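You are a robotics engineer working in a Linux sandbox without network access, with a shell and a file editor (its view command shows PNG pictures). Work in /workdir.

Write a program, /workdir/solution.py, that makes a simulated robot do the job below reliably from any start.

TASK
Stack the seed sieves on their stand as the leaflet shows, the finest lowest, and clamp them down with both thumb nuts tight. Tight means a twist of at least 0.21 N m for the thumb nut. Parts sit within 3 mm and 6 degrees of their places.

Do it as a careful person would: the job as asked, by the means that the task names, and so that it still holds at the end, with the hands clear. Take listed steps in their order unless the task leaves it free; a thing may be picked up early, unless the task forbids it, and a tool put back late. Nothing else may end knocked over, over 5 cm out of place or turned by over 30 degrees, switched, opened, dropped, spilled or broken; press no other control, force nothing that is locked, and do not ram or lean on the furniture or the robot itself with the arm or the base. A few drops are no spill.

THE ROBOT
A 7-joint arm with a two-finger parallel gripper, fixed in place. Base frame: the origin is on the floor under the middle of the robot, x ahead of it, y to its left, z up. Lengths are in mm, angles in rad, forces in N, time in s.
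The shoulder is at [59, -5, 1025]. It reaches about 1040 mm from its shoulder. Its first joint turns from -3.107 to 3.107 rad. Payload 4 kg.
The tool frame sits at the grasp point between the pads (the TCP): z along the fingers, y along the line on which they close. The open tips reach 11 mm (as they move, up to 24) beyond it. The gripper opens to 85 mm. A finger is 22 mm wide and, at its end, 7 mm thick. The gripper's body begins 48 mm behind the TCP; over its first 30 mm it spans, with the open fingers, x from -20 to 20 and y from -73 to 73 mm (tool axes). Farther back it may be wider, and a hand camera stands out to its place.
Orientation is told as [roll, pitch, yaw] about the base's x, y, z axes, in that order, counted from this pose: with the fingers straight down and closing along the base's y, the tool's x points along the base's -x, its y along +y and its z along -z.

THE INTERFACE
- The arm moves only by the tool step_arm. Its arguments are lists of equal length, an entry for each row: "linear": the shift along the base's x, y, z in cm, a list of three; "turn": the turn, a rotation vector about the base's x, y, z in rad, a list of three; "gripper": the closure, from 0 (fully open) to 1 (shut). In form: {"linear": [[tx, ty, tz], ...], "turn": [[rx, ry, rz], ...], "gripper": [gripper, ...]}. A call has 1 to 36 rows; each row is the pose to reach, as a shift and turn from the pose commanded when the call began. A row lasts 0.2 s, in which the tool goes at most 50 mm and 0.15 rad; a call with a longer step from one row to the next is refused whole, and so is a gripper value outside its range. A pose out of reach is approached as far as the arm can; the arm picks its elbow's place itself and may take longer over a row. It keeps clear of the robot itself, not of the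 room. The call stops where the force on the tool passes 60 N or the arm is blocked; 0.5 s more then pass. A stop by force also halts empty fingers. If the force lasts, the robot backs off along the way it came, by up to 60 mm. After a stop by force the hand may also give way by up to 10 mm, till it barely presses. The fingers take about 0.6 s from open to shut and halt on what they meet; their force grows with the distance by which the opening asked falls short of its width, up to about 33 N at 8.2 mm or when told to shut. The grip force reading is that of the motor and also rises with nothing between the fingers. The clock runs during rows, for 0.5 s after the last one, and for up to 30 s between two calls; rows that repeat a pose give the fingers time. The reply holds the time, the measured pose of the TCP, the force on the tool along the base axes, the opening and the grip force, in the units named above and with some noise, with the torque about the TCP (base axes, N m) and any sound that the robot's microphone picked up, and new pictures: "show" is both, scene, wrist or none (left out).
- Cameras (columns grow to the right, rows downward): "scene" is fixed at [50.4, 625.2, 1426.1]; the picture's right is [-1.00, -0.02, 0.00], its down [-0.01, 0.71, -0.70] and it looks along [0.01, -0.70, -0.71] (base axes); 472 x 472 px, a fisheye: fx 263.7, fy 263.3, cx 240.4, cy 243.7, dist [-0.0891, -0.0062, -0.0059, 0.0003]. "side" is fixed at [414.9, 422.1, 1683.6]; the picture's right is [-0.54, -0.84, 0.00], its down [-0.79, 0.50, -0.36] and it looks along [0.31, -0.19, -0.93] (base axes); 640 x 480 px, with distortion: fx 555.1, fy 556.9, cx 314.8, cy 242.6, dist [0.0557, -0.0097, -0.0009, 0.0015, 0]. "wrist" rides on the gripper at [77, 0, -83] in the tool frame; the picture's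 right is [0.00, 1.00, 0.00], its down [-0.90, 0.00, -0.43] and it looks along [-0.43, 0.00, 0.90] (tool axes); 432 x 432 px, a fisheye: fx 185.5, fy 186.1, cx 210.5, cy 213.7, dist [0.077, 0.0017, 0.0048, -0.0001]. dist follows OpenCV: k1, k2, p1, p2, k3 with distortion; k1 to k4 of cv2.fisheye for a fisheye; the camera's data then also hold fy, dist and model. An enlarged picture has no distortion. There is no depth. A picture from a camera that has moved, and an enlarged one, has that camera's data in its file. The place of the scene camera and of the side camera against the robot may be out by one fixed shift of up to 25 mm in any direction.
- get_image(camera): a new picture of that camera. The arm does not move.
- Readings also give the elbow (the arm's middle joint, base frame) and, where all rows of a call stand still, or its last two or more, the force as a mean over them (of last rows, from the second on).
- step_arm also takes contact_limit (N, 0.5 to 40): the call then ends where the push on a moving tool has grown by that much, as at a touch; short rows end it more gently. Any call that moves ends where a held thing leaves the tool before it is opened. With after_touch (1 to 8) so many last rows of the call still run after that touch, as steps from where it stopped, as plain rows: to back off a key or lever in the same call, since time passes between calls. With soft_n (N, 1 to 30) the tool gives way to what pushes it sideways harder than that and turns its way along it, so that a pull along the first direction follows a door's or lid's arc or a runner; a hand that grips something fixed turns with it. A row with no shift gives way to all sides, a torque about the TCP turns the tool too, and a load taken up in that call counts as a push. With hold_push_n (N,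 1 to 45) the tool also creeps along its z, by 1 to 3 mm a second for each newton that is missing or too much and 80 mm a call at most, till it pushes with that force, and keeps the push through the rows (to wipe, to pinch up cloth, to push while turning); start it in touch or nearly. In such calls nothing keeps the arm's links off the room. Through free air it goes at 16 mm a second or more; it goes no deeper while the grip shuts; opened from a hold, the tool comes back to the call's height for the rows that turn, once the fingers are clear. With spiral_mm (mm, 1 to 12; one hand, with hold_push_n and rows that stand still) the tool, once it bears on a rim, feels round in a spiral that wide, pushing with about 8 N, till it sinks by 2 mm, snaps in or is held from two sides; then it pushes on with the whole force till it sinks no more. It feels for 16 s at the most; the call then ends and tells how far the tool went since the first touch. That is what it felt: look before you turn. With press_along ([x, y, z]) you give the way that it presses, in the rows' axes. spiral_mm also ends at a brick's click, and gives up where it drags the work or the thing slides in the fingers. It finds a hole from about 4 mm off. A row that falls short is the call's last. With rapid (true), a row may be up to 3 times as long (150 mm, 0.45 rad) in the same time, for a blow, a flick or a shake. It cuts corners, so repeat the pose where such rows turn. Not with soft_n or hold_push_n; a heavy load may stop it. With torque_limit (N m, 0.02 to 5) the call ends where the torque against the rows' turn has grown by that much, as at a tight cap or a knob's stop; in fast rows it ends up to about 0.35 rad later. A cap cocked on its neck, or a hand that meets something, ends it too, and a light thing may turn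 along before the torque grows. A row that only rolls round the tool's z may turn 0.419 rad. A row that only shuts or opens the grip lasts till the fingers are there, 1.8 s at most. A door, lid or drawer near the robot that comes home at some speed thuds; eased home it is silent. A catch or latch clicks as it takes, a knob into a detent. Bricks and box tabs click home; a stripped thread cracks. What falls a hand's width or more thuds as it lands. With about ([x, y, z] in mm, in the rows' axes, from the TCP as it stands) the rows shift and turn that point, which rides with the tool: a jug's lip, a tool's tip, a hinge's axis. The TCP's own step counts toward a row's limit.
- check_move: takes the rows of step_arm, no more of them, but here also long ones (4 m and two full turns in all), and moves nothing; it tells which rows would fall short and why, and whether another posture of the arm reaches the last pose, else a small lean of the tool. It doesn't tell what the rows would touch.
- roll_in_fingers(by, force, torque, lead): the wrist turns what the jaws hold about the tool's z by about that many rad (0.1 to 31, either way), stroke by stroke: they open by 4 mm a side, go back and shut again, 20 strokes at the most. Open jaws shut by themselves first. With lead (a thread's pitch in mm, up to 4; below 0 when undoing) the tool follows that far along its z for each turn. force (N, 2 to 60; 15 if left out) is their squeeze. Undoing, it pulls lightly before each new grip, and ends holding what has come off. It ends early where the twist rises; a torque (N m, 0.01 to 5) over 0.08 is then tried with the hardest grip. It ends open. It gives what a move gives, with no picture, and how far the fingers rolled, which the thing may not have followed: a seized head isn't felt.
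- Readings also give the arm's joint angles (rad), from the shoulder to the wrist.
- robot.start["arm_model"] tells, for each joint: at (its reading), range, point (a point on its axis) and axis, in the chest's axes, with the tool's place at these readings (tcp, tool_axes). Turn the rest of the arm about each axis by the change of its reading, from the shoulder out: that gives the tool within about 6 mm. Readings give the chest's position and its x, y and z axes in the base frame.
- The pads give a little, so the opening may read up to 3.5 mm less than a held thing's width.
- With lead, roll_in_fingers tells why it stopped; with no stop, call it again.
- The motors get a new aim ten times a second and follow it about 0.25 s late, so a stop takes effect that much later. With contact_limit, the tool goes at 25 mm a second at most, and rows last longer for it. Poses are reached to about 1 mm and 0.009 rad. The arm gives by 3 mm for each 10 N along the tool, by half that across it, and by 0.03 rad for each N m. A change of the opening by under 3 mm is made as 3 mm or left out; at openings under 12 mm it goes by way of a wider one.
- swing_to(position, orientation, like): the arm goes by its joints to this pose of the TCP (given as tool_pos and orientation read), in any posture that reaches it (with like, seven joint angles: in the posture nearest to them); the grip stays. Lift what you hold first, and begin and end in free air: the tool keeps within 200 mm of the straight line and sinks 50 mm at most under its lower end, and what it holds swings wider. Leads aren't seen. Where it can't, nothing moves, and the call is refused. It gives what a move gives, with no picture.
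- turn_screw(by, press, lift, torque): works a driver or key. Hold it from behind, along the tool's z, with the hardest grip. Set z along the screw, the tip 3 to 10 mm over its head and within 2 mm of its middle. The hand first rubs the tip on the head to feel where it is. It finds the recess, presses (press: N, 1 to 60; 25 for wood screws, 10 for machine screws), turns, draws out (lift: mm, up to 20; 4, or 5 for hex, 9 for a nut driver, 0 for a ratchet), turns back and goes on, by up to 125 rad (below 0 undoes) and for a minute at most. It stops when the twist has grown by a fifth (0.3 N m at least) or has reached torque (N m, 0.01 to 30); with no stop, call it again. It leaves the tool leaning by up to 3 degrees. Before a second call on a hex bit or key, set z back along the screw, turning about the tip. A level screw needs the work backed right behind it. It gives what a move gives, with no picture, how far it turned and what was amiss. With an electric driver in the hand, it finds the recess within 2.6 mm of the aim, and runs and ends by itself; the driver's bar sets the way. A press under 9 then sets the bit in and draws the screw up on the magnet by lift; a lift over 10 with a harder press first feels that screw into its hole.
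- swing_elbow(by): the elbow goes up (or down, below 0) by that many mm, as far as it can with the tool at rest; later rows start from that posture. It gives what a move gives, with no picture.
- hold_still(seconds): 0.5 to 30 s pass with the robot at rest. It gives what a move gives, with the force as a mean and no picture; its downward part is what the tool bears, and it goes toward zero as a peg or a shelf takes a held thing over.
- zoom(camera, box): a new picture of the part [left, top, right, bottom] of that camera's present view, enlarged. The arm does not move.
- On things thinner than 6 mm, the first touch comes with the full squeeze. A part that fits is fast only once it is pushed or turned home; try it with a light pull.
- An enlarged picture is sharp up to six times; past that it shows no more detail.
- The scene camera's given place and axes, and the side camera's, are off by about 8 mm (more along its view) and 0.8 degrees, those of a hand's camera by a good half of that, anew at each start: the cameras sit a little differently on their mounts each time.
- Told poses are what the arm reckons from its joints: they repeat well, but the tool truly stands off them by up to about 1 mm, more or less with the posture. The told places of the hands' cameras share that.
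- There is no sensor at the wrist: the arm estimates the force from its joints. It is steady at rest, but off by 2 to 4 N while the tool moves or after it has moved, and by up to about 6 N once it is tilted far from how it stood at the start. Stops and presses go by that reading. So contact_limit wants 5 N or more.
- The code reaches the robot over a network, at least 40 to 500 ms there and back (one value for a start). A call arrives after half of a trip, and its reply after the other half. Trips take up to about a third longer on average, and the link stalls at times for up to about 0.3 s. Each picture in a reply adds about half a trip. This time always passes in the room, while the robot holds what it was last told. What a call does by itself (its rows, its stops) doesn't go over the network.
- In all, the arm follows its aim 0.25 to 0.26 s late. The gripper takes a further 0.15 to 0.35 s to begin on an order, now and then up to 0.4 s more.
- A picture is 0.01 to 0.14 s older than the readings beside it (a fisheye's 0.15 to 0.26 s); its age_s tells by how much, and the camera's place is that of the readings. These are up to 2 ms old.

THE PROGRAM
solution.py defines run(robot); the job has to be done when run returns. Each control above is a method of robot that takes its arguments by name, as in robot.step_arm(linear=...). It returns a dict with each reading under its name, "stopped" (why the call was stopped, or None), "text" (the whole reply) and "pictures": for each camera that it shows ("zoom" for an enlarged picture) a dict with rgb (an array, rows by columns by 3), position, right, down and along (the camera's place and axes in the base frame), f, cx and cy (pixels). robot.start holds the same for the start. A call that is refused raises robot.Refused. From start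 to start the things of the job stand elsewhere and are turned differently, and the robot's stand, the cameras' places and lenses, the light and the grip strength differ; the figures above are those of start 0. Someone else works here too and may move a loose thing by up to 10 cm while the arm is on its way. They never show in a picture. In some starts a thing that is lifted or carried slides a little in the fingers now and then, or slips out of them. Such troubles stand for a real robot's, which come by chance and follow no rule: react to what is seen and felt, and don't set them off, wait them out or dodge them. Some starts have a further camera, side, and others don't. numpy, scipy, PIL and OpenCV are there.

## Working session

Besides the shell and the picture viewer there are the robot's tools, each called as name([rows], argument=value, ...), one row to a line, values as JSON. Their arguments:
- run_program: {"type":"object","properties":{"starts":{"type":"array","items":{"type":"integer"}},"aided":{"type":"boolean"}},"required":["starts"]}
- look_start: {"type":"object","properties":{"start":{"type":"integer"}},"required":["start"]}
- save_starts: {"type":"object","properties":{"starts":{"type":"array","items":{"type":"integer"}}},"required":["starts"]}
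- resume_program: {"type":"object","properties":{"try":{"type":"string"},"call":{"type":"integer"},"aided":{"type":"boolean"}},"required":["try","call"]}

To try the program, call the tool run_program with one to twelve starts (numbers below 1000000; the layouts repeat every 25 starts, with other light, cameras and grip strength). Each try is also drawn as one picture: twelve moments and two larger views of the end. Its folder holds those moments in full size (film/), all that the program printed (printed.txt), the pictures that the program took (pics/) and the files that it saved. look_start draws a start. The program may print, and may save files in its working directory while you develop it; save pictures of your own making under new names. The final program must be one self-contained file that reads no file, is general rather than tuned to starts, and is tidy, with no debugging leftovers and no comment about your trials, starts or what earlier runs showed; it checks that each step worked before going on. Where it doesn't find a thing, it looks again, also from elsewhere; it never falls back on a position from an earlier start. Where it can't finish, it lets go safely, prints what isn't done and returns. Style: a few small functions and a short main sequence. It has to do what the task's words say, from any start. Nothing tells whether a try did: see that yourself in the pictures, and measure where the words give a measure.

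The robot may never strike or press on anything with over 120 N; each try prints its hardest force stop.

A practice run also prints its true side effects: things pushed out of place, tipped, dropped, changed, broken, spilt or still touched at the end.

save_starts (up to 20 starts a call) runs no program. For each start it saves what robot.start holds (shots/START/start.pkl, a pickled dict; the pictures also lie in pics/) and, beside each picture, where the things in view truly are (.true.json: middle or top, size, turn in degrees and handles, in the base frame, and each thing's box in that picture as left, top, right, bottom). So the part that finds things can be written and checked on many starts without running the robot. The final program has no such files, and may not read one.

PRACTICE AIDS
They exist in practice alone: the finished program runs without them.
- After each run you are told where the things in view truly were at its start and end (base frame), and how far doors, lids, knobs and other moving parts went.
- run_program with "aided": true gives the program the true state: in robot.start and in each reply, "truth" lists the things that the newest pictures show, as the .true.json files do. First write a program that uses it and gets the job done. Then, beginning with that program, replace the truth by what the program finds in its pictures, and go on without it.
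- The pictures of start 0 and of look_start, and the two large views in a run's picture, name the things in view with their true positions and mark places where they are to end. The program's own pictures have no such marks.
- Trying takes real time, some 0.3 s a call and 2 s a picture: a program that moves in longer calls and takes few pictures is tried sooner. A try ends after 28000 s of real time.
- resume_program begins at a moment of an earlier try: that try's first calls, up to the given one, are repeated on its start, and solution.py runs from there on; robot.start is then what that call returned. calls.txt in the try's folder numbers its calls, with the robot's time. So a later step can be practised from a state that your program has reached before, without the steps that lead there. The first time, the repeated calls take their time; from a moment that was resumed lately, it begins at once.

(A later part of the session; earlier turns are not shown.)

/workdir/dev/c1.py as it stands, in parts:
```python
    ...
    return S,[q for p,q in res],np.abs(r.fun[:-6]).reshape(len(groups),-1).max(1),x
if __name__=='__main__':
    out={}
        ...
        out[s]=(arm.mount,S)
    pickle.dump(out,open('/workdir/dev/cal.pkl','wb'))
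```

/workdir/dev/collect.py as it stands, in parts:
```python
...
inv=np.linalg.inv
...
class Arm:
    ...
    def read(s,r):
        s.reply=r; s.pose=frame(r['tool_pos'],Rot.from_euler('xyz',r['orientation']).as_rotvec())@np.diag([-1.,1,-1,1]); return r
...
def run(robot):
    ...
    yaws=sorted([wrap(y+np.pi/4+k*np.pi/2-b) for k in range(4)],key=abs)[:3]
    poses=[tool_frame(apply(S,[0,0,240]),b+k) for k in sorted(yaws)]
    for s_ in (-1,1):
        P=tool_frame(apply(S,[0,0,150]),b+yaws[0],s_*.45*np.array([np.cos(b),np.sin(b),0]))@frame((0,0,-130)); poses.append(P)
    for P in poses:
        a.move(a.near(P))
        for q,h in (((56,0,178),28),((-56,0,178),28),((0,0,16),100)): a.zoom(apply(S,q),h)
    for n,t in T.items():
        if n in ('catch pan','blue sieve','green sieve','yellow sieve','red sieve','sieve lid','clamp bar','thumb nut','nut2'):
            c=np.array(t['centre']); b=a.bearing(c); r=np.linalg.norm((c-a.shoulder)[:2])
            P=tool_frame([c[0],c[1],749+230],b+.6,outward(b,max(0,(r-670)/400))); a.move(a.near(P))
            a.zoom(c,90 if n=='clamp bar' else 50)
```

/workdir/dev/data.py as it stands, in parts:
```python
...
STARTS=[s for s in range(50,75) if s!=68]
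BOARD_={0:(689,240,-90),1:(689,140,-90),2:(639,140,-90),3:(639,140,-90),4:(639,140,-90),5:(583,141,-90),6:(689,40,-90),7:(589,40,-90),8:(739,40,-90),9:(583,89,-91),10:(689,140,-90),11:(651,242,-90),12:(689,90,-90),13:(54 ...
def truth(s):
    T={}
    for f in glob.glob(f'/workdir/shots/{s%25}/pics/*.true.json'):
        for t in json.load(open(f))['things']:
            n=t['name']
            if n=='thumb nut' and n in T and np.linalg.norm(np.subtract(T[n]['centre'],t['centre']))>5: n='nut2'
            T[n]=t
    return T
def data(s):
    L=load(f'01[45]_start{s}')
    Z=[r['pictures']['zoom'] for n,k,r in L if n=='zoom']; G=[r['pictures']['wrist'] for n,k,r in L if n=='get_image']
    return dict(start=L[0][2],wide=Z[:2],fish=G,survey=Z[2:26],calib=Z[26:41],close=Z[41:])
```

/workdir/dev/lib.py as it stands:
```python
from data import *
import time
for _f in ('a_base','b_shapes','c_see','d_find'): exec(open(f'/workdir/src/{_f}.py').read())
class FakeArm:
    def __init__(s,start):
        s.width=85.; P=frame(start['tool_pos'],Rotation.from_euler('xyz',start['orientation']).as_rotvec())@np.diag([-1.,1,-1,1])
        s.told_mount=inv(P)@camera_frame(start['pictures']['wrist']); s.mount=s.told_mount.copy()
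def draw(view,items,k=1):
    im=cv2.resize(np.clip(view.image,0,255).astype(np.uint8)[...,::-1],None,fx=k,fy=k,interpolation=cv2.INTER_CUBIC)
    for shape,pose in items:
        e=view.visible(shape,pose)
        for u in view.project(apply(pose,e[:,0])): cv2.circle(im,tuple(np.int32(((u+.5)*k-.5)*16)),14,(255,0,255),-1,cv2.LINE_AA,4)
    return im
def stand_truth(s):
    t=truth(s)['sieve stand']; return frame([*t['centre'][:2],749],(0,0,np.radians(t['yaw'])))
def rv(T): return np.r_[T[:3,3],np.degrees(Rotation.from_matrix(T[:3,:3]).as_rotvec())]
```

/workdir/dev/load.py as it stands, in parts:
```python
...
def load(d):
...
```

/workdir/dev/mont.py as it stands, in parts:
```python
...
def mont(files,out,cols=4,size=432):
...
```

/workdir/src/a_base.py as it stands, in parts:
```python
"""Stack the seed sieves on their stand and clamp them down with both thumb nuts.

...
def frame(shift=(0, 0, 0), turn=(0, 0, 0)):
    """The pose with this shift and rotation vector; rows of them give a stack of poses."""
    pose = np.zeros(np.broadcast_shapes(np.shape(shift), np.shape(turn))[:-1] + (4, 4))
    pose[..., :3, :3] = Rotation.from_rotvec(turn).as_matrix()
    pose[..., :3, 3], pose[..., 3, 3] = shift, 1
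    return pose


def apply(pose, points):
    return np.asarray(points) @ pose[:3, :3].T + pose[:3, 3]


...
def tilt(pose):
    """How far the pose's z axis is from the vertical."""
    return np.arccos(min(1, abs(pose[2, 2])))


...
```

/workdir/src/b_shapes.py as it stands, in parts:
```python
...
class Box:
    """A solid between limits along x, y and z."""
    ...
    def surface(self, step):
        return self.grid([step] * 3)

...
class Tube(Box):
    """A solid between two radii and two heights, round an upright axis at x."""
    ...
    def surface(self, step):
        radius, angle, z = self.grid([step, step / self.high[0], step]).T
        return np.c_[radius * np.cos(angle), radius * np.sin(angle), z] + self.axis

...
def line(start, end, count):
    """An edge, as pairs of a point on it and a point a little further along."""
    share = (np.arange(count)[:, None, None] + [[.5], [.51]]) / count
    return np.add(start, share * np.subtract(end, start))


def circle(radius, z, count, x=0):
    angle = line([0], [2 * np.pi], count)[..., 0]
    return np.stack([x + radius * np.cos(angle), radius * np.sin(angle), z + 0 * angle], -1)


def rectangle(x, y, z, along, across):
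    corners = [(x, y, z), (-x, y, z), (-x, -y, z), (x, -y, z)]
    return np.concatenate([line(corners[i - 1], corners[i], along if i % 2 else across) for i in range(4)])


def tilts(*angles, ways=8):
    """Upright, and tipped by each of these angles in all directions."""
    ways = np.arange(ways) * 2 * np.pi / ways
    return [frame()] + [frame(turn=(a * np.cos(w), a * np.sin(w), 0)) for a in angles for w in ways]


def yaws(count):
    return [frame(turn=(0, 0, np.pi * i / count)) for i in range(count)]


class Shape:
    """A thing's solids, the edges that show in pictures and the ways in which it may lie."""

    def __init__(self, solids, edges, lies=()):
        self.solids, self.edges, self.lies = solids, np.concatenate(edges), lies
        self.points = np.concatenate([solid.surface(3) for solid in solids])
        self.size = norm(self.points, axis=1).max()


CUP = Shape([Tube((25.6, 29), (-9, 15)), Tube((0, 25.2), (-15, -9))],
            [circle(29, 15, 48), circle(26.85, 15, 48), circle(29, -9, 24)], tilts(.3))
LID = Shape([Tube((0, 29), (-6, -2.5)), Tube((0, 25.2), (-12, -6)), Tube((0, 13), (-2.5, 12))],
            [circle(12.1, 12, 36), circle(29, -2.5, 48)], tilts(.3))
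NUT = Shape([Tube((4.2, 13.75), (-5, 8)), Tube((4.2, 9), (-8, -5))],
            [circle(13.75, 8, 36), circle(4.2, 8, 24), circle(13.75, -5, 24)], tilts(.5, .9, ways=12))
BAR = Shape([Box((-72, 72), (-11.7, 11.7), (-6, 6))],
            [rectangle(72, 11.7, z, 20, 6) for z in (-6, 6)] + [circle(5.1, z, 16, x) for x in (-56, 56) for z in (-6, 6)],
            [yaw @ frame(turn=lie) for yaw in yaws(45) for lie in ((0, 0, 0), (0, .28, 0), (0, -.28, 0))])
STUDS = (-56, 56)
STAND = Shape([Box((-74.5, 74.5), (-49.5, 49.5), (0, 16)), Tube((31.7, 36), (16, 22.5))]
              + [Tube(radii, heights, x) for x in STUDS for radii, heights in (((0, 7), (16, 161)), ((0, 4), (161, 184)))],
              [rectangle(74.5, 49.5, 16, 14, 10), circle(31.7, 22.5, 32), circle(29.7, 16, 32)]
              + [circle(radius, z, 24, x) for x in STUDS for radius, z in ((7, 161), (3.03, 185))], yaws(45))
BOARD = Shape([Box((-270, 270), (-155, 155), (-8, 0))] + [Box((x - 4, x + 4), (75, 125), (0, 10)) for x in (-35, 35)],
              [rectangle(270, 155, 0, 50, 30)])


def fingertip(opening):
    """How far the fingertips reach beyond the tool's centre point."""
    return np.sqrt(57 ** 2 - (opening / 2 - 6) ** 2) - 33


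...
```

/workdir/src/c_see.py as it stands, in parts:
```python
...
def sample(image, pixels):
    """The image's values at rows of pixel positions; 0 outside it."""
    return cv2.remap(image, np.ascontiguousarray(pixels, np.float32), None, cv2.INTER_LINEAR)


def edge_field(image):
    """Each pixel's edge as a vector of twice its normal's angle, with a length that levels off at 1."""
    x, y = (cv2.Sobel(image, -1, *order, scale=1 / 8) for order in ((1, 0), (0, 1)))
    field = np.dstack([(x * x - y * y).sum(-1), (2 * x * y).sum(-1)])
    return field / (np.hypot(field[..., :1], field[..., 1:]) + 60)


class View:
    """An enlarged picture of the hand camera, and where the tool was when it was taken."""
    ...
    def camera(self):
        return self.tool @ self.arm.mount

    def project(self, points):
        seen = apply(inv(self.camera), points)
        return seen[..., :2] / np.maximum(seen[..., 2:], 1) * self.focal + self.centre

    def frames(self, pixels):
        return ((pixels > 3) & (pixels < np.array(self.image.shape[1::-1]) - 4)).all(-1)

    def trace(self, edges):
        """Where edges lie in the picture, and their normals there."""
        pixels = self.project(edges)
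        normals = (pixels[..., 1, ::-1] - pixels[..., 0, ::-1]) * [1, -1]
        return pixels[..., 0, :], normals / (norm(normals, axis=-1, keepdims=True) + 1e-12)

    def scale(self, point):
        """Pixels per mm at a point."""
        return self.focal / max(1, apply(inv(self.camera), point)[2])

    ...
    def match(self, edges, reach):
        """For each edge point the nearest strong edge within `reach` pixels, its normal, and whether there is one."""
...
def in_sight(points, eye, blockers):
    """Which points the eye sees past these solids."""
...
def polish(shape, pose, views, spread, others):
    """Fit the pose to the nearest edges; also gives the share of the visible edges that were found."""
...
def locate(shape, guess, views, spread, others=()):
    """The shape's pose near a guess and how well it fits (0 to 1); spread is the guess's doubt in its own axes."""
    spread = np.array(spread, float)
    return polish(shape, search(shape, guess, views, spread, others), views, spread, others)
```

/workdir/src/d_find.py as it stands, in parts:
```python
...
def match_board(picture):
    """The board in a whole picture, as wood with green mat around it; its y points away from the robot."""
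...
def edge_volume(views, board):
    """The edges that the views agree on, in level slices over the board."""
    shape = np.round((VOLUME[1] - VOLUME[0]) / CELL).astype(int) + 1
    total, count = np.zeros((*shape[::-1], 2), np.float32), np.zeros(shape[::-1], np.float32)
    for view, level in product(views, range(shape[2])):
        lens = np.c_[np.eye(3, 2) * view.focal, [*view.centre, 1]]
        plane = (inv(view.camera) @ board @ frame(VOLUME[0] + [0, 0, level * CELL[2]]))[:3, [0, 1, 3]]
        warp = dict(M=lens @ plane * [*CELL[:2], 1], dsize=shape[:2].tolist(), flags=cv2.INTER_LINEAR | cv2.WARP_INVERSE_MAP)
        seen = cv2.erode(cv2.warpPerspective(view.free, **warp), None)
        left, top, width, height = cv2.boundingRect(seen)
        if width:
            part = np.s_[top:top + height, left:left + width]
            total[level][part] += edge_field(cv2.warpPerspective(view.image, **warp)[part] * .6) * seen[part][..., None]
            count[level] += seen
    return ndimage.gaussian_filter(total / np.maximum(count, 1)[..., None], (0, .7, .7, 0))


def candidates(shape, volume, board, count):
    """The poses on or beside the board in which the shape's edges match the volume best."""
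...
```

```bash
cd /workdir; python3 - <<'E'
s=open('src/c_see.py').read()
s=s.replace('''    def trace(self, edges):''','''    def free(self):
        """A mask of the pixels that the hand does not cover."""
        size = np.array(self.image.shape[1::-1])
        pixels = (np.mgrid[:24, :24].T.reshape(-1, 2) + .5) * size / 24
        ends = apply(self.camera, np.c_[(pixels - self.centre) / self.focal, np.ones(len(pixels))] * 160)
        clear = in_sight(ends, self.camera[:3, 3], [(self.hand, self.tool)])
        return cv2.resize(clear.reshape(24, 24).astype(np.uint8), size, interpolation=cv2.INTER_NEAREST)

    def trace(self, edges):''')
open('src/c_see.py','w').write(s)
s=open('src/d_find.py').read()
s=s.replace("for view, level in product(views, range(shape[2])):","for (view, free), level in product([(view, view.free()) for view in views], range(shape[2])):").replace("view.free, **warp","free, **warp")
open('src/d_find.py','w').write(s)
E
cat > dev/c3.py <<'E'
from lib import *
cal=pickle.load(open('/workdir/dev/cal.pkl','rb'))
KINDS={'cup':(CUP,['catch pan','blue sieve','green sieve','yellow sieve','red sieve']),'lid':(LID,['sieve lid']),'nut':(NUT,['thumb nut','nut2']),'bar':(BAR,['clamp bar']),'stand':(STAND,['sieve stand'])}
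def one(s):
    D=data(s); arm=FakeArm(D['start']); arm.mount=cal[s][0]; V=[View(p,arm) for p in D['survey']]; T=truth(s)
    bx,by,ya=BOARD_[s%25]; B0=frame((bx,by,749),(0,0,np.radians(ya)))
    t=time.time(); B,_=match_board(D['fish'][0]); B,q=locate(BOARD,B,V,(10,10,15,.002,.002,.02)); t1=time.time()
    vol=edge_volume(V,B); t2=time.time(); o=f'{s} board {rv(inv(B0)@B)[[0,1,2,5]].round(1)} {q:.2f}'
    for k,(shape,names) in KINDS.items():
        C=candidates(shape,vol,B,40); hit=[]
        for n in names:
            d=[norm(c[:2,3]-T[n]['centre'][:2]) for c,_ in C]; ii=[i for i,x in enumerate(d) if x<10]
            hit.append((ii[0],C[ii[0]][1]) if ii else (99,0))
        false=[sc for c,sc in C if min(norm(c[:2,3]-T[n]['centre'][:2]) for n in names)>(40 if k in('bar','stand') else 20)]
        o+=f' | {k} rank {max(h[0] for h in hit)} {min(h[1] for h in hit):.2f}/{false[0]:.2f}'
    return o+f' t {t1-t:.0f} {t2-t1:.0f} {time.time()-t2:.0f}'
if __name__=='__main__':
    from multiprocessing import Pool
    cv2.setNumThreads(1)
    for o in Pool(2).imap(one,[int(a) for a in sys.argv[1:]] or STARTS): print(o,flush=True)
E
cd dev; export OMP_NUM_THREADS=1 OPENBLAS_NUM_THREADS=1; time python3 c3.py
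```

```text
50 board [-0.9  0.6 -0.7 -0. ] 0.93 | cup rank 4 0.64/0.55 | lid rank 0 0.67/0.55 | nut rank 1 0.65/0.44 | bar rank 0 0.69/0.30 | stand rank 0 0.39/0.24 t 2 3 4
51 board [ 0.3  0.8 -0.3 -0.1] 0.92 | cup rank 4 0.56/0.39 | lid rank 0 0.66/0.46 | nut rank 1 0.61/0.40 | bar rank 0 0.66/0.28 | stand rank 0 0.30/0.22 t 2 3 4
52 board [-0.7  0.1  0.  -0.1] 0.83 | cup rank 4 0.67/0.50 | lid rank 0 0.74/0.48 | nut rank 1 0.61/0.40 | bar rank 0 0.45/0.31 | stand rank 0 0.36/0.22 t 2 3 4
53 board [-0.1  0.2 -0.9 -0. ] 0.82 | cup rank 4 0.66/0.56 | lid rank 0 0.75/0.51 | nut rank 1 0.54/0.39 | bar rank 0 0.32/0.31 | stand rank 0 0.39/0.22 t 2 3 4
54 board [-1.1 -0.8 -0.3  0.1] 0.90 | cup rank 4 0.60/0.55 | lid rank 0 0.72/0.48 | nut rank 1 0.62/0.45 | bar rank 0 0.50/0.29 | stand rank 0 0.38/0.23 t 2 2 4
55 board [-0.8 -0.5 -0.8 -0. ] 0.80 | cup rank 4 0.68/0.61 | lid rank 0 0.69/0.49 | nut rank 1 0.56/0.42 | bar rank 0 0.59/0.30 | stand rank 0 0.40/0.21 t 2 3 4
56 board [ 0.4  0.1 -0.8 -0. ] 0.85 | cup rank 4 0.69/0.56 | lid rank 0 0.73/0.50 | nut rank 1 0.60/0.39 | bar rank 0 0.36/0.30 | stand rank 0 0.39/0.22 t 2 2 4
57 board [-0.8  0.1 -0.3 -0. ] 0.89 | cup rank 4 0.67/0.54 | lid rank 0 0.67/0.49 | nut rank 3 0.34/0.43 | bar rank 0 0.67/0.33 | stand rank 0 0.35/0.21 t 2 3 4
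58 board [-0.3  0.  -0.9  0.1] 0.86 | cup rank 4 0.64/0.50 | lid rank 0 0.67/0.48 | nut rank 1 0.49/0.40 | bar rank 0 0.50/0.29 | stand rank 0 0.36/0.21 t 2 3 4
59 board [-0.5  0.3 -0.2  0.4] 0.83 | cup rank 4 0.67/0.60 | lid rank 0 0.75/0.49 | nut rank 1 0.61/0.38 | bar rank 0 0.59/0.28 | stand rank 0 0.39/0.22 t 2 2 4
60 board [-0.6 -0.5 -0.8  0. ] 0.89 | cup rank 4 0.64/0.58 | lid rank 0 0.70/0.49 | nut rank 1 0.46/0.35 | bar rank 0 0.36/0.31 | stand rank 0 0.40/0.23 t 2 3 4
61 board [-0.3  0.9 -0.1 -0.4] 0.83 | cup rank 4 0.64/0.46 | lid rank 0 0.65/0.53 | nut rank 1 0.59/0.43 | bar rank 0 0.51/0.28 | stand rank 0 0.34/0.23 t 2 3 4
62 board [ 0.2  0.1 -0.2  0.1] 0.85 | cup rank 4 0.67/0.59 | lid rank 0 0.78/0.49 | nut rank 2 0.36/0.40 | bar rank 0 0.32/0.30 | stand rank 0 0.38/0.21 t 2 3 4
63 board [ 0.2 -1.5 -0.4  0.5] 0.89 | cup rank 4 0.57/0.47 | lid rank 0 0.60/0.45 | nut rank 1 0.48/0.30 | bar rank 0 0.41/0.28 | stand rank 0 0.34/0.20 t 2 3 4
64 board [-0.6 -0.5  0.2 -0.1] 0.93 | cup rank 4 0.59/0.49 | lid rank 0 0.66/0.50 | nut rank 1 0.61/0.42 | bar rank 0 0.47/0.30 | stand rank 0 0.36/0.21 t 2 3 4
65 board [-0.6  0.6 -0.5  0.2] 0.85 | cup rank 4 0.69/0.55 | lid rank 0 0.66/0.50 | nut rank 4 0.29/0.33 | bar rank 0 0.39/0.31 | stand rank 0 0.39/0.21 t 2 3 4
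66 board [0.4 0.4 0.1 0.5] 0.85 | cup rank 4 0.55/0.49 | lid rank 0 0.68/0.49 | nut rank 1 0.48/0.36 | bar rank 0 0.43/0.30 | stand rank 0 0.37/0.21 t 2 3 4
67 board [-0.1 -0.5 -0.5 -0.2] 0.95 | cup rank 4 0.59/0.53 | lid rank 0 0.69/0.49 | nut rank 1 0.57/0.38 | bar rank 0 0.56/0.30 | stand rank 0 0.38/0.22 t 2 3 4
69 board [-0.4 -0.6 -0.3  0.1] 0.89 | cup rank 4 0.67/0.42 | lid rank 0 0.64/0.54 | nut rank 1 0.54/0.43 | bar rank 0 0.60/0.26 | stand rank 0 0.32/0.24 t 2 3 4
70 board [ 0.   0.1 -0.2 -0.1] 0.75 | cup rank 4 0.69/0.52 | lid rank 0 0.75/0.48 | nut rank 1 0.53/0.44 | bar rank 0 0.54/0.33 | stand rank 0 0.33/0.21 t 2 3 4
71 board [ 0.4 -0.5 -1.7 -0.1] 0.88 | cup rank 4 0.63/0.56 | lid rank 0 0.76/0.48 | nut rank 1 0.58/0.40 | bar rank 0 0.39/0.30 | stand rank 0 0.39/0.21 t 2 3 4
72 board [ 1.4 -0.1 -1.5  0.1] 0.74 | cup rank 4 0.63/0.61 | lid rank 0 0.71/0.50 | nut rank 1 0.61/0.37 | bar rank 0 0.54/0.29 | stand rank 0 0.40/0.23 t 2 3 4
73 board [-0.2 -1.5 -0.4 -0.1] 0.88 | cup rank 4 0.69/0.52 | lid rank 0 0.70/0.50 | nut rank 1 0.59/0.45 | bar rank 0 0.39/0.29 | stand rank 0 0.37/0.20 t 2 3 4
74 board [-0.4 -0.5  0.3  0.1] 0.83 | cup rank 4 0.68/0.49 | lid rank 0 0.71/0.49 | nut rank 11 0.24/0.40 | bar rank 0 0.55/0.28 | stand rank 0 0.35/0.21 t 2 3 4
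real	1m47.886s
user	3m30.136s
sys	0m2.505s
```

```bash
cd /workdir; cat > dev/c4.py <<'E'
from lib import *
cal=pickle.load(open('/workdir/dev/cal.pkl','rb'))
KINDS={'cup':(CUP,['catch pan','blue sieve','green sieve','yellow sieve','red sieve']),'lid':(LID,['sieve lid']),'bar':(BAR,['clamp bar']),'nut':(NUT,['thumb nut','nut2'])}
SP={'cup':(2,2,2,.15,.15,.01),'lid':(2,2,2,.15,.15,.01),'nut':(2,2,2,.25,.25,.01),'bar':(6,3,4,.35,.12,.04)}
def colour(pose,V):
    pts=apply(pose,np.concatenate([circle(r,z,24)[:,0] for r,z in ((28,15),(25.5,9),(25.5,2))])); out=[]
    for v in V:
        px=v.project(pts); ok=v.frames(px)&in_sight(pts,v.camera[:3,3],[(CUP.solids,pose),(v.hand,v.tool)])
        if ok.any(): out.append(sample(v.image,px[ok][None])[0])
    c=np.concatenate(out); c=c[c.min(1)<235]
    return np.median(c/(c.sum(1,keepdims=True)+1),0)
def one(s):
    D=data(s); arm=FakeArm(D['start']); arm.mount,S=cal[s]; V=[View(p,arm) for p in D['survey']]; T=truth(s); CL=[View(p,arm) for p in D['close']]
    bx,by,ya=BOARD_[s%25]; B=frame((bx,by,749),(0,0,np.radians(ya))); vol=edge_volume(V,B); R=[]; got=[(STAND,S)]
    for k,(shape,names) in KINDS.items():
        n=0; new=[]
        for c,sc in candidates(shape,vol,B,40):
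            if any(norm(apply(p,o.points)-c[:3,3],axis=1).min()<12 for o,p in got+new): continue
            p,q=locate(shape,c,V,SP[k],got[:1]); n+=1
            d,name=min((norm(p[:3,3]-T[m]['centre']),m) for m in names)
            r=dict(s=s,k=k,sc=sc,q=q,true=d<8,name=name,err=p[:3,3]-T[name]['centre'],tilt=np.degrees(tilt(p)),tt=T[name]['tilt'],pose=p)
            if d<8:
                new.append((shape,p))
                if k=='cup': r['col']=colour(p,V)
                cl=[v for v in CL if norm(v.project(p[:3,3])-216)<60]
                if cl:
                    p2,q2=locate(shape,p,cl[:1],np.array(SP[k])*[1.5,1.5,1,.5,.5,1],got[:1]); r.update(p2=p2,q2=q2,view=CL.index(cl[0]),tilt2=np.degrees(tilt(p2)),d2=p2[:3,3]-p[:3,3])
            R.append(r)
            if n>=len(names)+3: break
        got+=new
    return R
if __name__=='__main__':
    from multiprocessing import Pool
    cv2.setNumThreads(1)
    R=sum(Pool(2).map(one,STARTS,1),[]); pickle.dump(R,open('/workdir/dev/c4.pkl','wb'))
    for k in KINDS:
        t=[r for r in R if r['k']==k and r['true']]; f=[r for r in R if r['k']==k and not r['true']]
        E=np.array([r['err'] for r in t]); print(k,len(t),'q true min',sorted((round(r['q'],2),r['s']) for r in t)[:4],'false max',sorted((round(r['q'],2),r['s']) for r in f)[-4:])
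        print('   err mean',E.mean(0),'sd',E.std(0),'max',np.abs(E).max(0),'tilt err',np.sort([abs(r['tilt']-r['tt']%180) for r in t])[[len(t)//2,-3,-2,-1]])
        t=[r for r in t if 'p2' in r]; E=np.array([r['d2'] for r in t]); print('   close',len(t),sorted((round(r['q2'],2),r['s']) for r in t)[:4],'mean',E.mean(0),'sd',E.std(0),'max',np.abs(E).max(0),'tilt err',np.sort([abs(r['tilt2']-r['tt']%180) for r in t])[[len(t)//2,-3,-2,-1]])
    for n in KINDS['cup'][1]:
        C=np.array([r['col'] for r in R if r['true'] and r['name']==n]); print(n,C.mean(0),C.min(0),C.max(0))
E
cd dev; export OMP_NUM_THREADS=1 OPENBLAS_NUM_THREADS=1; time python3 c4.py 2>&1 | sed 's/np.float64//g'
```

```text
cup 120 q true min [((0.67), 72), ((0.71), 72), ((0.73), 63), ((0.74), 58)] false max [((0.68), 71), ((0.69), 73), ((0.7), 60), ((0.71), 56)]
   err mean [-0.22  0.05  0.47] sd [0.72 0.71 0.9 ] max [2.21 2.7  3.73] tilt err [0.41 3.03 3.08 3.94]
   close 120 [((0.88), 59), ((0.88), 67), ((0.88), 71), ((0.88), 74)] mean [-0.02 -0.18 -0.  ] sd [0.47 0.5  0.89] max [2.34 1.78 3.35] tilt err [0.49 1.28 1.36 1.37]
lid 24 q true min [((0.76), 72), ((0.8), 74), ((0.81), 51), ((0.82), 54)] false max [((0.6), 73), ((0.62), 72), ((0.65), 50), ((0.66), 69)]
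   err mean [-0.09 -0.15  0.62] sd [0.77 0.71 0.58] max [1.99 2.22 1.6 ] tilt err [0.73 1.18 1.36 1.41]
   close 24 [((0.52), 67), ((0.59), 71), ((0.61), 52), ((0.61), 64)] mean [-1.92 -0.6  -6.47] sd [0.94 0.84 2.91] max [ 3.75  1.77 11.16] tilt err [2.96 4.17 4.2  4.64]
bar 24 q true min [((0.47), 62), ((0.66), 72), ((0.8), 51), ((0.84), 74)] false max [((0.55), 56), ((0.56), 57), ((0.57), 56), ((0.57), 60)]
   err mean [-0.05  0.02 -0.39] sd [0.9  0.6  1.04] max [2.26 1.1  4.1 ] tilt err [ 2.    3.71 12.49 32.75]
   close 24 [((0.82), 60), ((0.92), 65), ((0.94), 54), ((0.97), 57)] mean [-0.35 -0.35 -0.79] sd [1.15 0.67 1.51] max [2.84 1.71 3.31] tilt err [ 4.25 10.85 11.19 23.94]
nut 48 q true min [((0.36), 74), ((0.41), 65), ((0.47), 62), ((0.74), 57)] false max [((0.59), 61), ((0.59), 66), ((0.59), 69), ((0.62), 55)]
   err mean [-0.41  0.16  0.53] sd [1.   0.72 1.11] max [4.13 2.32 4.43] tilt err [ 1.06 11.69 12.8  22.24]
   close 48 [((0.39), 65), ((0.44), 74), ((0.77), 62), ((0.79), 69)] mean [-0.2  -0.58 -1.34] sd [0.63 0.86 1.32] max [2.15 2.78 4.65] tilt err [ 1.85 19.75 20.05 29.11]
catch pan [0.34 0.33 0.32] [0.32 0.33 0.3 ] [0.36 0.34 0.34]
blue sieve [0.19 0.31 0.5 ] [0.16 0.29 0.46] [0.22 0.32 0.55]
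green sieve [0.23 0.48 0.28] [0.19 0.42 0.24] [0.27 0.52 0.33]
yellow sieve [0.47 0.38 0.14] [0.41 0.37 0.11] [0.52 0.39 0.21]
red sieve [0.62 0.21 0.17] [0.55 0.16 0.12] [0.71 0.24 0.21]
real	3m1.569s
user	5m55.974s
sys	0m3.356s
```

```bash
cd /workdir; cat > dev/c5.py <<'E'
from lib import *
cal=pickle.load(open('/workdir/dev/cal.pkl','rb')); R=pickle.load(open('/workdir/dev/c4.pkl','rb'))
rs=np.arange(1,33,.2); zs=np.arange(18,-18,-.2); ang=np.arange(48)*np.pi/24
P=np.stack(np.broadcast_arrays(rs[None,:,None,None]*np.cos(ang[:,None]+[0,.001]),rs[None,:,None,None]*np.sin(ang[:,None]+[0,.001]),zs[:,None,None,None]),-1).astype(np.float32)
acc={}
for s in STARTS[::3]:
    D=data(s); arm=FakeArm(D['start']); arm.mount,S=cal[s]; V=[View(p,arm) for p in D['survey']+D['close']+D['calib']]
    for r in R:
        if r['s']!=s or not r['true'] or r['tt'] or r['k']=='bar' or r['name'] in('green sieve','yellow sieve'): continue
        pose=frame(r['pose'][:3,3]); key=r['name'] if r['k']=='cup' else r['k']
        for v in V:
            if not v.frames(v.project(apply(pose,circle(28,0,8)[:,0]))).all(): continue
            px,n=v.trace(apply(pose,P)); px=px.reshape(len(zs),-1,2); n=n.reshape(px.shape)
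            a=norm(sample(v.image,px+.5*n)-sample(v.image,px-.5*n),axis=-1).reshape(len(zs),len(rs),-1)
            acc[key]=acc.get(key,0)+np.sqrt(a).mean(-1)*v.scale(pose[:3,3])**2
ims=[]
for k,a in acc.items():
    a=(a-a.min())/(a.max()-a.min()); im=cv2.resize(cv2.applyColorMap((a*255).astype(np.uint8),cv2.COLORMAP_INFERNO),None,fx=3,fy=3)
    for r in range(5,33,5): cv2.line(im,(int((r-1)*15+1),0),(int((r-1)*15+1),540),(90,90,90),1); cv2.putText(im,str(r),(int((r-1)*15),535),0,.4,(255,255,255))
    for z in range(-15,16,5): cv2.line(im,(0,int((18-z)*15+1)),(480,int((18-z)*15+1)),(90,90,90),1); cv2.putText(im,str(z),(0,int((18-z)*15)),0,.4,(255,255,255))
    cv2.putText(im,k,(60,15),0,.5,(255,255,255)); ims.append(im)
    pk=np.argwhere((a==ndimage.maximum_filter(a,(25,5)))&(a>.25)); print(k,[(round(float(rs[j]),1),round(float(zs[i]),1),round(float(a[i,j]),2)) for i,j in pk])
for s,i in ((74,'nut'),(65,'nut'),(62,'nut'),(62,'bar')):
    D=data(s); arm=FakeArm(D['start']); arm.mount,S=cal[s]
    r=min([r for r in R if r['s']==s and r['true'] and r['k']==i],key=lambda r:r['q']); sh={'nut':NUT,'bar':BAR}[i]
    ims.append(draw(View(D['close'][r['view']],arm),[(sh,r['p2'])],1.25))
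mont(ims,'../pics/a.png',3,540)
E
cd dev; time python3 c5.py
```

```text
blue sieve [(26.8, 15.2, 0.88), (29.0, 15.0, 1.0), (29.6, 7.2, 0.5), (19.4, 2.8, 0.29), (19.8, -0.2, 0.29), (28.0, -3.8, 0.29), (23.8, -4.8, 0.5), (25.8, -6.6, 0.47), (20.2, -12.0, 0.28), (28.2, -14.4, 0.47), (24.2, -15.2, 0.35), (27.4, -15.8, 0.47), (21.4, -17.8, 0.32)]
red sieve [(22.4, 18.0, 0.32), (6.0, 17.0, 0.57), (21.2, 17.0, 0.31), (26.4, 17.0, 1.0), (29.0, 16.0, 0.74), (16.4, 15.8, 0.47), (4.8, 15.6, 0.61), (2.0, 15.4, 0.67), (6.8, 15.4, 0.57), (10.6, 15.2, 0.55), (1.0, 15.0, 0.63), (7.4, 13.4, 0.58), (15.4, 13.4, 0.49), (3.4, 13.0, 0.64), (5.6, 12.8, 0.6), (9.2, 12.6, 0.59), (6.6, 12.0, 0.57), (28.6, 11.8, 0.69), (7.4, 10.8, 0.58), (1.4, 10.6, 0.64), (11.6, 10.0, 0.57), (13.6, 9.8, 0.52), (10.6, 9.4, 0.56), (2.6, 9.0, 0.63), (8.6, 9.0, 0.58), (6.4, 8.8, 0.58), (12.2, 8.2, 0.57), (12.8, 7.6, 0.56), (3.6, 7.4, 0.61), (15.4, 7.4, 0.54), (4.6, 4.0, 0.63), (7.6, 3.8, 0.62), (10.8, 3.8, 0.59), (1.6, 2.6, 0.77), (18.8, 2.4, 0.54), (16.6, 2.2, 0.57), (20.0, 2.2, 0.58), (14.0, 1.6, 0.6), (17.2, 1.0, 0.58), (10.8, 0.2, 0.59), (14.6, -0.4, 0.58), (20.6, -0.4, 0.57), (5.6, -1.8, 0.61), (23.0, -2.4, 0.65), (12.2, -2.8, 0.59), (15.4, -3.4, 0.57), (32.0, -3.8, 0.33), (18.6, -4.0, 0.55), (6.4, -4.4, 0.64), (3.4, -4.8, 0.7), (9.8, -5.6, 0.63), (24.4, -8.0, 0.77), (11.4, -11.2, 0.54), (14.6, -11.2, 0.53), (5.2, -11.4, 0.64), (8.0, -11.8, 0.61), (21.0, -11.8, 0.53), (1.4, -12.6, 0.78), (17.8, -13.0, 0.52), (2.6, -13.8, 0.67), (6.4, -16.4, 0.55), (3.4, -16.6, 0.59), (10.2, -17.0, 0.51), (20.4, -17.0, 0.48), (27.0, -17.4, 0.65), (13.2, -17.8, 0.49), (15.8, -17.8, 0.46), (25.8, -17.8, 0.68)]
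catch pan [(29.0, 15.0, 0.77), (27.0, 14.8, 1.0), (28.2, 10.4, 0.65), (24.4, 2.4, 0.38), (23.8, -4.4, 0.44), (29.6, -4.8, 0.33), (32.4, -5.8, 0.33), (25.6, -10.0, 0.53), (28.0, -17.6, 0.4)]
lid [(15.6, 16.4, 0.3), (12.0, 12.2, 1.0), (13.0, -0.6, 0.74), (27.8, -0.6, 0.75), (28.8, -1.6, 0.76), (8.8, -8.2, 0.33), (7.8, -9.8, 0.34), (29.8, -9.8, 0.46)]
nut [(4.2, 8.6, 1.0), (13.8, 8.4, 0.76), (14.4, -2.6, 0.39), (9.8, -12.6, 0.32), (11.4, -17.8, 0.3)]
real	2m0.309s
user	1m55.924s
sys	0m7.198s
```

View /workdir/pics/a.png

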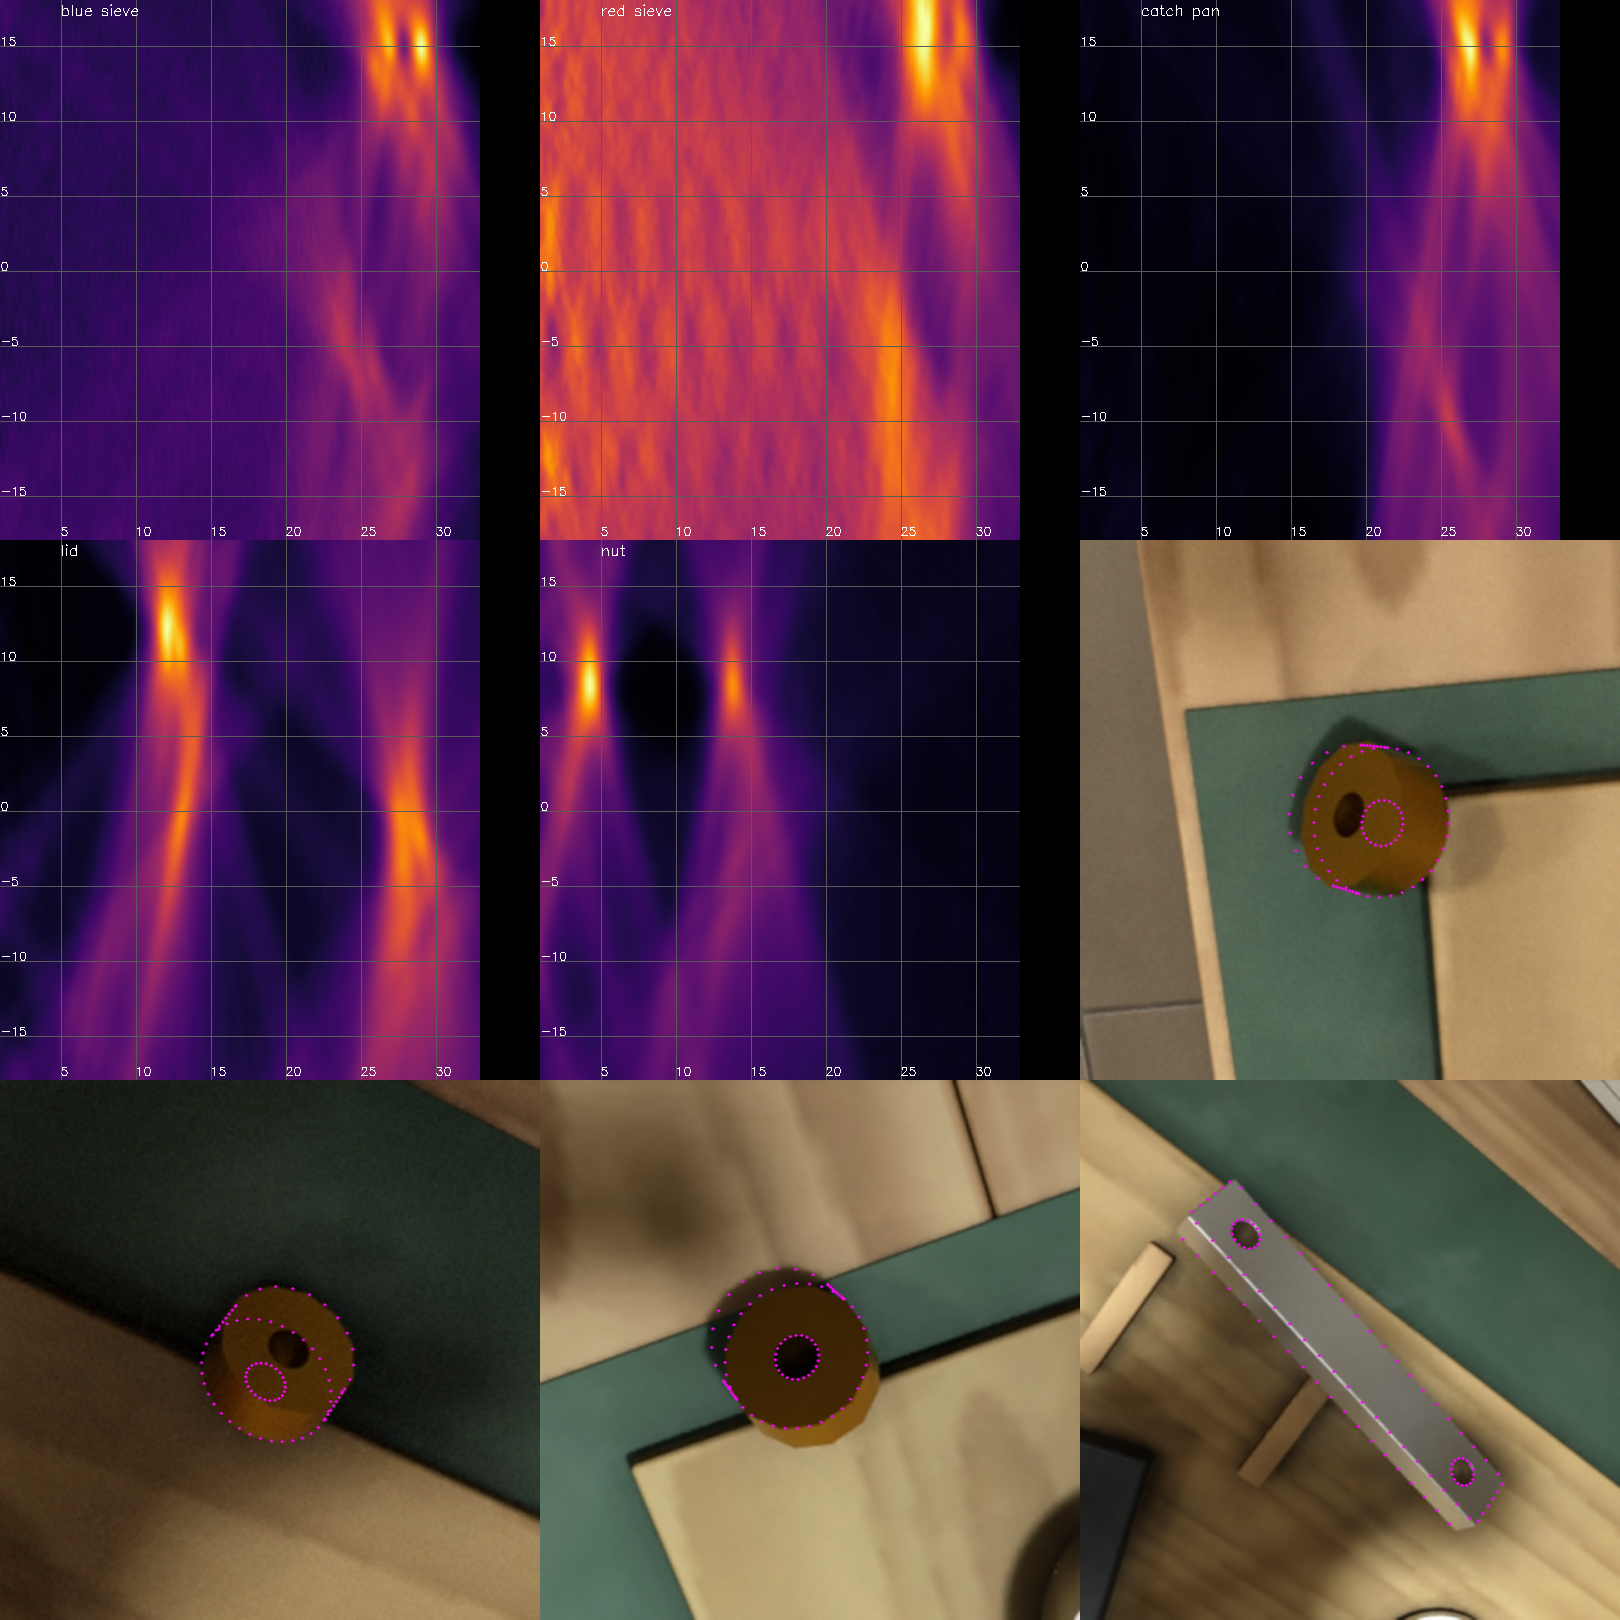

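```bash
cd /workdir; python3 - <<'E'
s=open('src/c_see.py').read()
s=s.replace('''    x, y = (cv2.Sobel(image, -1, *order, scale=1 / 8) for order in ((1, 0), (0, 1)))''','''    x, y = (cv2.Sobel(np.log(image + 25), -1, *order, scale=16) for order in ((1, 0), (0, 1)))''')
open('src/c_see.py','w').write(s)
s=open('src/d_find.py').read()
s=s.replace("edge_field(cv2.warpPerspective(view.image, **warp)[part] * .6)","edge_field(cv2.warpPerspective(view.image, **warp)[part], 150)")
open('src/d_find.py','w').write(s)
s=open('src/c_see.py').read()
s=s.replace("def edge_field(image):","def edge_field(image, faint=60):").replace("field[..., 1:]) + 60)","field[..., 1:]) + faint)")
open('src/c_see.py','w').write(s)
E
cat > dev/c6.py <<'E'
from lib import *
cal=pickle.load(open('/workdir/dev/cal.pkl','rb')); R=pickle.load(open('/workdir/dev/c4.pkl','rb'))
M={'lid':(LID.solids,[(12.1,12),(13,-.4),(28.5,-1.2),(29,-6)]),
   'nut':(NUT.solids,[(4.2,8),(13.75,8),(13.75,-4.5)]),
   'catch pan':([Tube((25.7,29),(-9,15))],[(29,15),(26.85,15),(25.6,-10),(29,-9)]),
   'blue sieve':([Tube((25.7,29),(-9,15))],[(29,15),(26.85,15),(24.2,-7.5),(29,-9)]),
   'red sieve':([Tube((25.7,29),(-9,15))],[(29,15),(26.85,15),(24.2,-7.5),(29,-9)])}
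VV={}
for s in STARTS[::2]:
    D=data(s); arm=FakeArm(D['start']); arm.mount,S=cal[s]; VV[s]=[View(p,arm) for p in D['survey']+D['close']+D['calib']]
for key,(solids,cs) in M.items():
    cs=np.array(cs,float); items=[[r['s'],frame(r['pose'][:3,3])] for r in R if r['s'] in VV and r['true'] and not r['tt'] and key in(r['name'],r['k'])]
    for it in range(3):
        sh=Shape(solids,[circle(r,z,40) for r,z in cs]); obs=[[] for _ in cs]; n=np.zeros(len(cs))
        for item in items:
            V=[v for v in VV[item[0]] if v.frames(v.project(item[1][:3,3]))]
            item[1],q=polish(sh,item[1],V,np.array([2,2,2,.001,.001,.001]),())
            for i,(r,z) in enumerate(cs):
                for v in V:
                    e=circle(r,z,40); w=apply(item[1],e); e=e[v.frames(v.project(w[:,0]))&in_sight(w[:,0],v.camera[:3,3],[(solids,item[1]),(v.hand,v.tool)])]
                    if len(e)>3:
                        px,nn,ok=v.match(apply(item[1],e),3); obs[i].append((v,item[1],e[ok,0,:2]/r,px[ok],nn[ok])); n[i]+=len(e)
        o=[]
        for i in range(len(cs)):
            f=lambda x: np.concatenate([((v.project(apply(T,np.c_[u*x[0],x[1]+0*u[:,0]]))-px)*nn).sum(1) for v,T,u,px,nn in obs[i]])
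            r=least_squares(f,cs[i],loss='cauchy',f_scale=.5); cs[i]=r.x; o.append(round(float((np.abs(r.fun)<1).sum()/n[i]),2))
        dz=cs[0,1]-M[key][1][0][1]; cs[:,1]-=dz
        for item in items: item[1]=item[1]@frame((0,0,dz))
    print(key,cs.round(2).tolist(),o,'z',np.mean([T[2,3] for s,T in items]).round(2),'rel stand',np.mean([T[2,3]-cal[s][1][2,3] for s,T in items]).round(2),flush=True)
E
cd dev; time python3 c6.py
```

```text
lid [[12.0, 12.0], [12.93, -0.77], [28.92, -2.08], [28.49, -6.83]] [0.83, 0.86, 0.65, 0.62] z 761.99 rel stand 12.26
nut [[4.18, 8.0], [13.73, 7.89], [13.6, -4.34]] [0.9, 0.85, 0.66] z 757.31 rel stand 7.58
catch pan [[28.99, 15.0], [26.91, 14.93], [25.95, -10.93], [28.65, -13.75]] [0.79, 0.8, 0.73, 0.53] z 764.85 rel stand 15.13
blue sieve [[28.96, 15.0], [26.76, 15.31], [24.34, -5.65], [28.98, -9.04]] [0.9, 0.85, 0.67, 0.73] z 764.77 rel stand 15.05
red sieve [[28.98, 15.0], [26.78, 15.45], [24.69, -8.02], [28.86, -8.89]] [0.82, 0.78, 0.46, 0.66] z 764.55 rel stand 14.82
real	0m42.700s
user	0m41.488s
sys	0m2.421s
```

```bash
cd /workdir; python3 - <<'E'
s=open('src/b_shapes.py').read()
a=s.index('class Shape'); b=s.index('def fingertip')
s=s[:a]+'''class Shape:
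    """A thing's solids, the edges that show in pictures, the ways it may lie and the doubt of a first find."""

    def __init__(self, solids, edges, lies=(), doubt=(3, 3, 3, .15, .15, .001)):
        self.solids, self.edges, self.lies, self.doubt = solids, np.concatenate(edges), lies, np.array(doubt)
        self.points = np.concatenate([solid.surface(3) for solid in solids])
        self.size = norm(self.points, axis=1).max()


RIM = [circle(29, 15, 48), circle(26.85, 15, 48)]
PAN = Shape([Tube((25.9, 29), (-14, 15)), Tube((0, 28), (-15, -11))], RIM + [circle(25.9, -11, 24)], tilts(.3))
SIEVE = Shape([Tube((25.9, 29), (-9, 15)), Tube((0, 25.5), (-15, -7))], RIM + [circle(29, -9, 32)], tilts(.3))
LID = Shape([Tube((0, 28.9), (-6, -2.1)), Tube((0, 25.5), (-12, -6)), Tube((0, 12.9), (-2.1, 11))],
            [circle(12, 12, 36), circle(12.9, -.8, 24), circle(28.9, -2.1, 40)], tilts(.3))
NUT = Shape([Tube((4.2, 13.7), (-4.4, 8)), Tube((4.2, 9), (-8, -4.4))],
            [circle(13.75, 8, 36), circle(4.2, 8, 28), circle(13.7, -4.4, 28)], tilts(.5, .9, ways=12), (3, 3, 3, .25, .25, .001))
BAR = Shape([Box((-72, 72), (-11.7, 11.7), (-6, 6))],
            [rectangle(72, 11.7, z, 20, 6) for z in (-6, 6)] + [circle(5.1, z, 16, x) for x in (-56, 56) for z in (-6, 6)],
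            [yaw @ frame(turn=lie) for yaw in yaws(45) for lie in ((0, 0, 0), (0, .28, 0), (0, -.28, 0), (.5, 0, 0), (-.5, 0, 0))],
            (5, 3, 4, .25, .12, .04))
STUDS = (-56, 56)
STAND = Shape([Box((-74.5, 74.5), (-49.5, 49.5), (0, 16)), Tube((31.7, 36), (16, 22.5))]
              + [Tube(radii, heights, x) for x in STUDS for radii, heights in (((0, 7), (16, 161)), ((0, 4), (161, 184)))],
              [rectangle(74.5, 49.5, 16, 14, 10), circle(31.7, 22.5, 32), circle(29.7, 16, 32)]
              + [circle(radius, z, 24, x) for x in STUDS for radius, z in ((7, 161), (3.03, 185))],
              yaws(45), (3, 3, 2, .001, .001, .04))
BOARD = Shape([Box((-270, 270), (-155, 155), (-8, 0))] + [Box((x - 4, x + 4), (75, 125), (0, 10)) for x in (-35, 35)],
              [rectangle(270, 155, -1, 50, 30)], doubt=(10, 10, 15, .001, .001, .02))


'''+s[b:]
open('src/b_shapes.py','w').write(s)
s=open('src/c_see.py').read()
s+='''def level(pose):
    """The pose made upright, with its x axis over where it was."""
    return frame(pose[:3, 3], (0, 0, np.arctan2(pose[1, 0], pose[0, 0])))


def recognise(shape, guess, views, others=()):
    """Like locate, for a loose part: where the fit is poor, other tilts are tried too."""
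    best = locate(shape, guess, views, shape.doubt, others)
    for lie in tilts(.5, .9):
        if best[1] < .7:
            best = max(best, locate(shape, level(guess) @ lie, views, shape.doubt, others), key=lambda fit: fit[1])
    return best


'''
open('src/c_see.py','w').write(s)
s=open('dev/c4.py').read()
s=s.replace("'cup':(CUP,['catch pan','blue sieve','green sieve','yellow sieve','red sieve']),'lid':(LID,['sieve lid']),","'lid':(LID,['sieve lid']),'cup':(SIEVE,['catch pan','blue sieve','green sieve','yellow sieve','red sieve']),").replace("CUP.solids","SIEVE.solids")
s=s.replace("p,q=locate(shape,c,V,SP[k],got[:1]); n+=1","VS=[v for v in V if v.frames(v.project(c[:3,3]))]; p,q=(recognise(shape,c,VS,got[:1]) if k in('nut','bar') else locate(shape,c,VS,shape.doubt,got[:1])); n+=1")
s=s.replace("p2,q2=locate(shape,p,cl[:1],np.array(SP[k])*[1.5,1.5,1,.5,.5,1],got[:1])","p2,q2=recognise(PAN if name=='catch pan' else shape,p,cl[:1],got[:1])").replace("len(names)+3","len(names)+1").replace("(bx,by,749)","(bx,by,749.5)")
s=s.replace("    for n in KINDS['cup'][1]:\n        C=","    for n in []:\n        C=")
open('dev/c4.py','w').write(s)
E
cd dev; export OMP_NUM_THREADS=1 OPENBLAS_NUM_THREADS=1; time python3 c4.py 2>&1 | sed 's/np.float64//g'
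```

```text
lid 24 q true min [((0.79), 72), ((0.81), 51), ((0.83), 54), ((0.84), 59)] false max [((0.5), 73), ((0.55), 63), ((0.55), 69), ((0.58), 72)]
   err mean [-0.05 -0.04  0.64] sd [0.77 0.68 0.56] max [1.94 1.91 1.74] tilt err [0.6  0.9  1.16 1.29]
   close 24 [((0.82), 63), ((0.84), 57), ((0.85), 65), ((0.86), 54)] mean [0.02 0.22 0.54] sd [0.58 0.39 0.83] max [1.67 0.92 2.57] tilt err [0.24 0.4  0.43 0.62]
cup 120 q true min [((0.65), 59), ((0.71), 65), ((0.73), 54), ((0.73), 72)] false max [((0.31), 60), ((0.31), 74), ((0.33), 61), ((0.47), 72)]
   err mean [-0.23  0.04  0.17] sd [0.73 0.76 1.02] max [2.26 2.75 4.16] tilt err [0.54 4.04 4.19 4.75]
   close 120 [((0.72), 60), ((0.74), 59), ((0.76), 55), ((0.91), 60)] mean [-0.05 -0.25  0.16] sd [0.72 0.77 1.46] max [4.66 4.27 9.87] tilt err [ 0.38  5.25  7.04 14.8 ]
bar 24 q true min [((0.71), 55), ((0.71), 72), ((0.79), 51), ((0.81), 74)] false max [((0.58), 50), ((0.58), 62), ((0.58), 66), ((0.58), 67)]
   err mean [-0.09  0.03 -0.19] sd [0.93 0.62 0.74] max [2.89 1.14 2.4 ] tilt err [ 1.56  3.04  3.55 21.91]
   close 24 [((0.8), 60), ((0.9), 53), ((0.91), 65), ((0.93), 54)] mean [-0.25 -0.38 -1.07] sd [1.07 0.64 1.51] max [2.65 1.5  4.3 ] tilt err [ 3.51 11.21 16.16 23.51]
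nut 47 q true min [((0.73), 62), ((0.74), 74), ((0.75), 58), ((0.79), 52)] false max [((0.67), 61), ((0.72), 58), ((0.74), 51), ((0.82), 74)]
   err mean [-0.24  0.11  0.61] sd [0.77 0.65 0.83] max [1.98 1.49 2.48] tilt err [0.92 2.62 2.78 6.51]
   close 47 [((0.84), 74), ((0.86), 71), ((0.87), 73), ((0.88), 57)] mean [-0.02 -0.34 -0.37] sd [0.54 0.4  1.26] max [1.31 1.2  3.87] tilt err [1.02 3.3  5.78 6.1 ]
real	4m52.733s
user	9m22.802s
sys	0m3.360s
```

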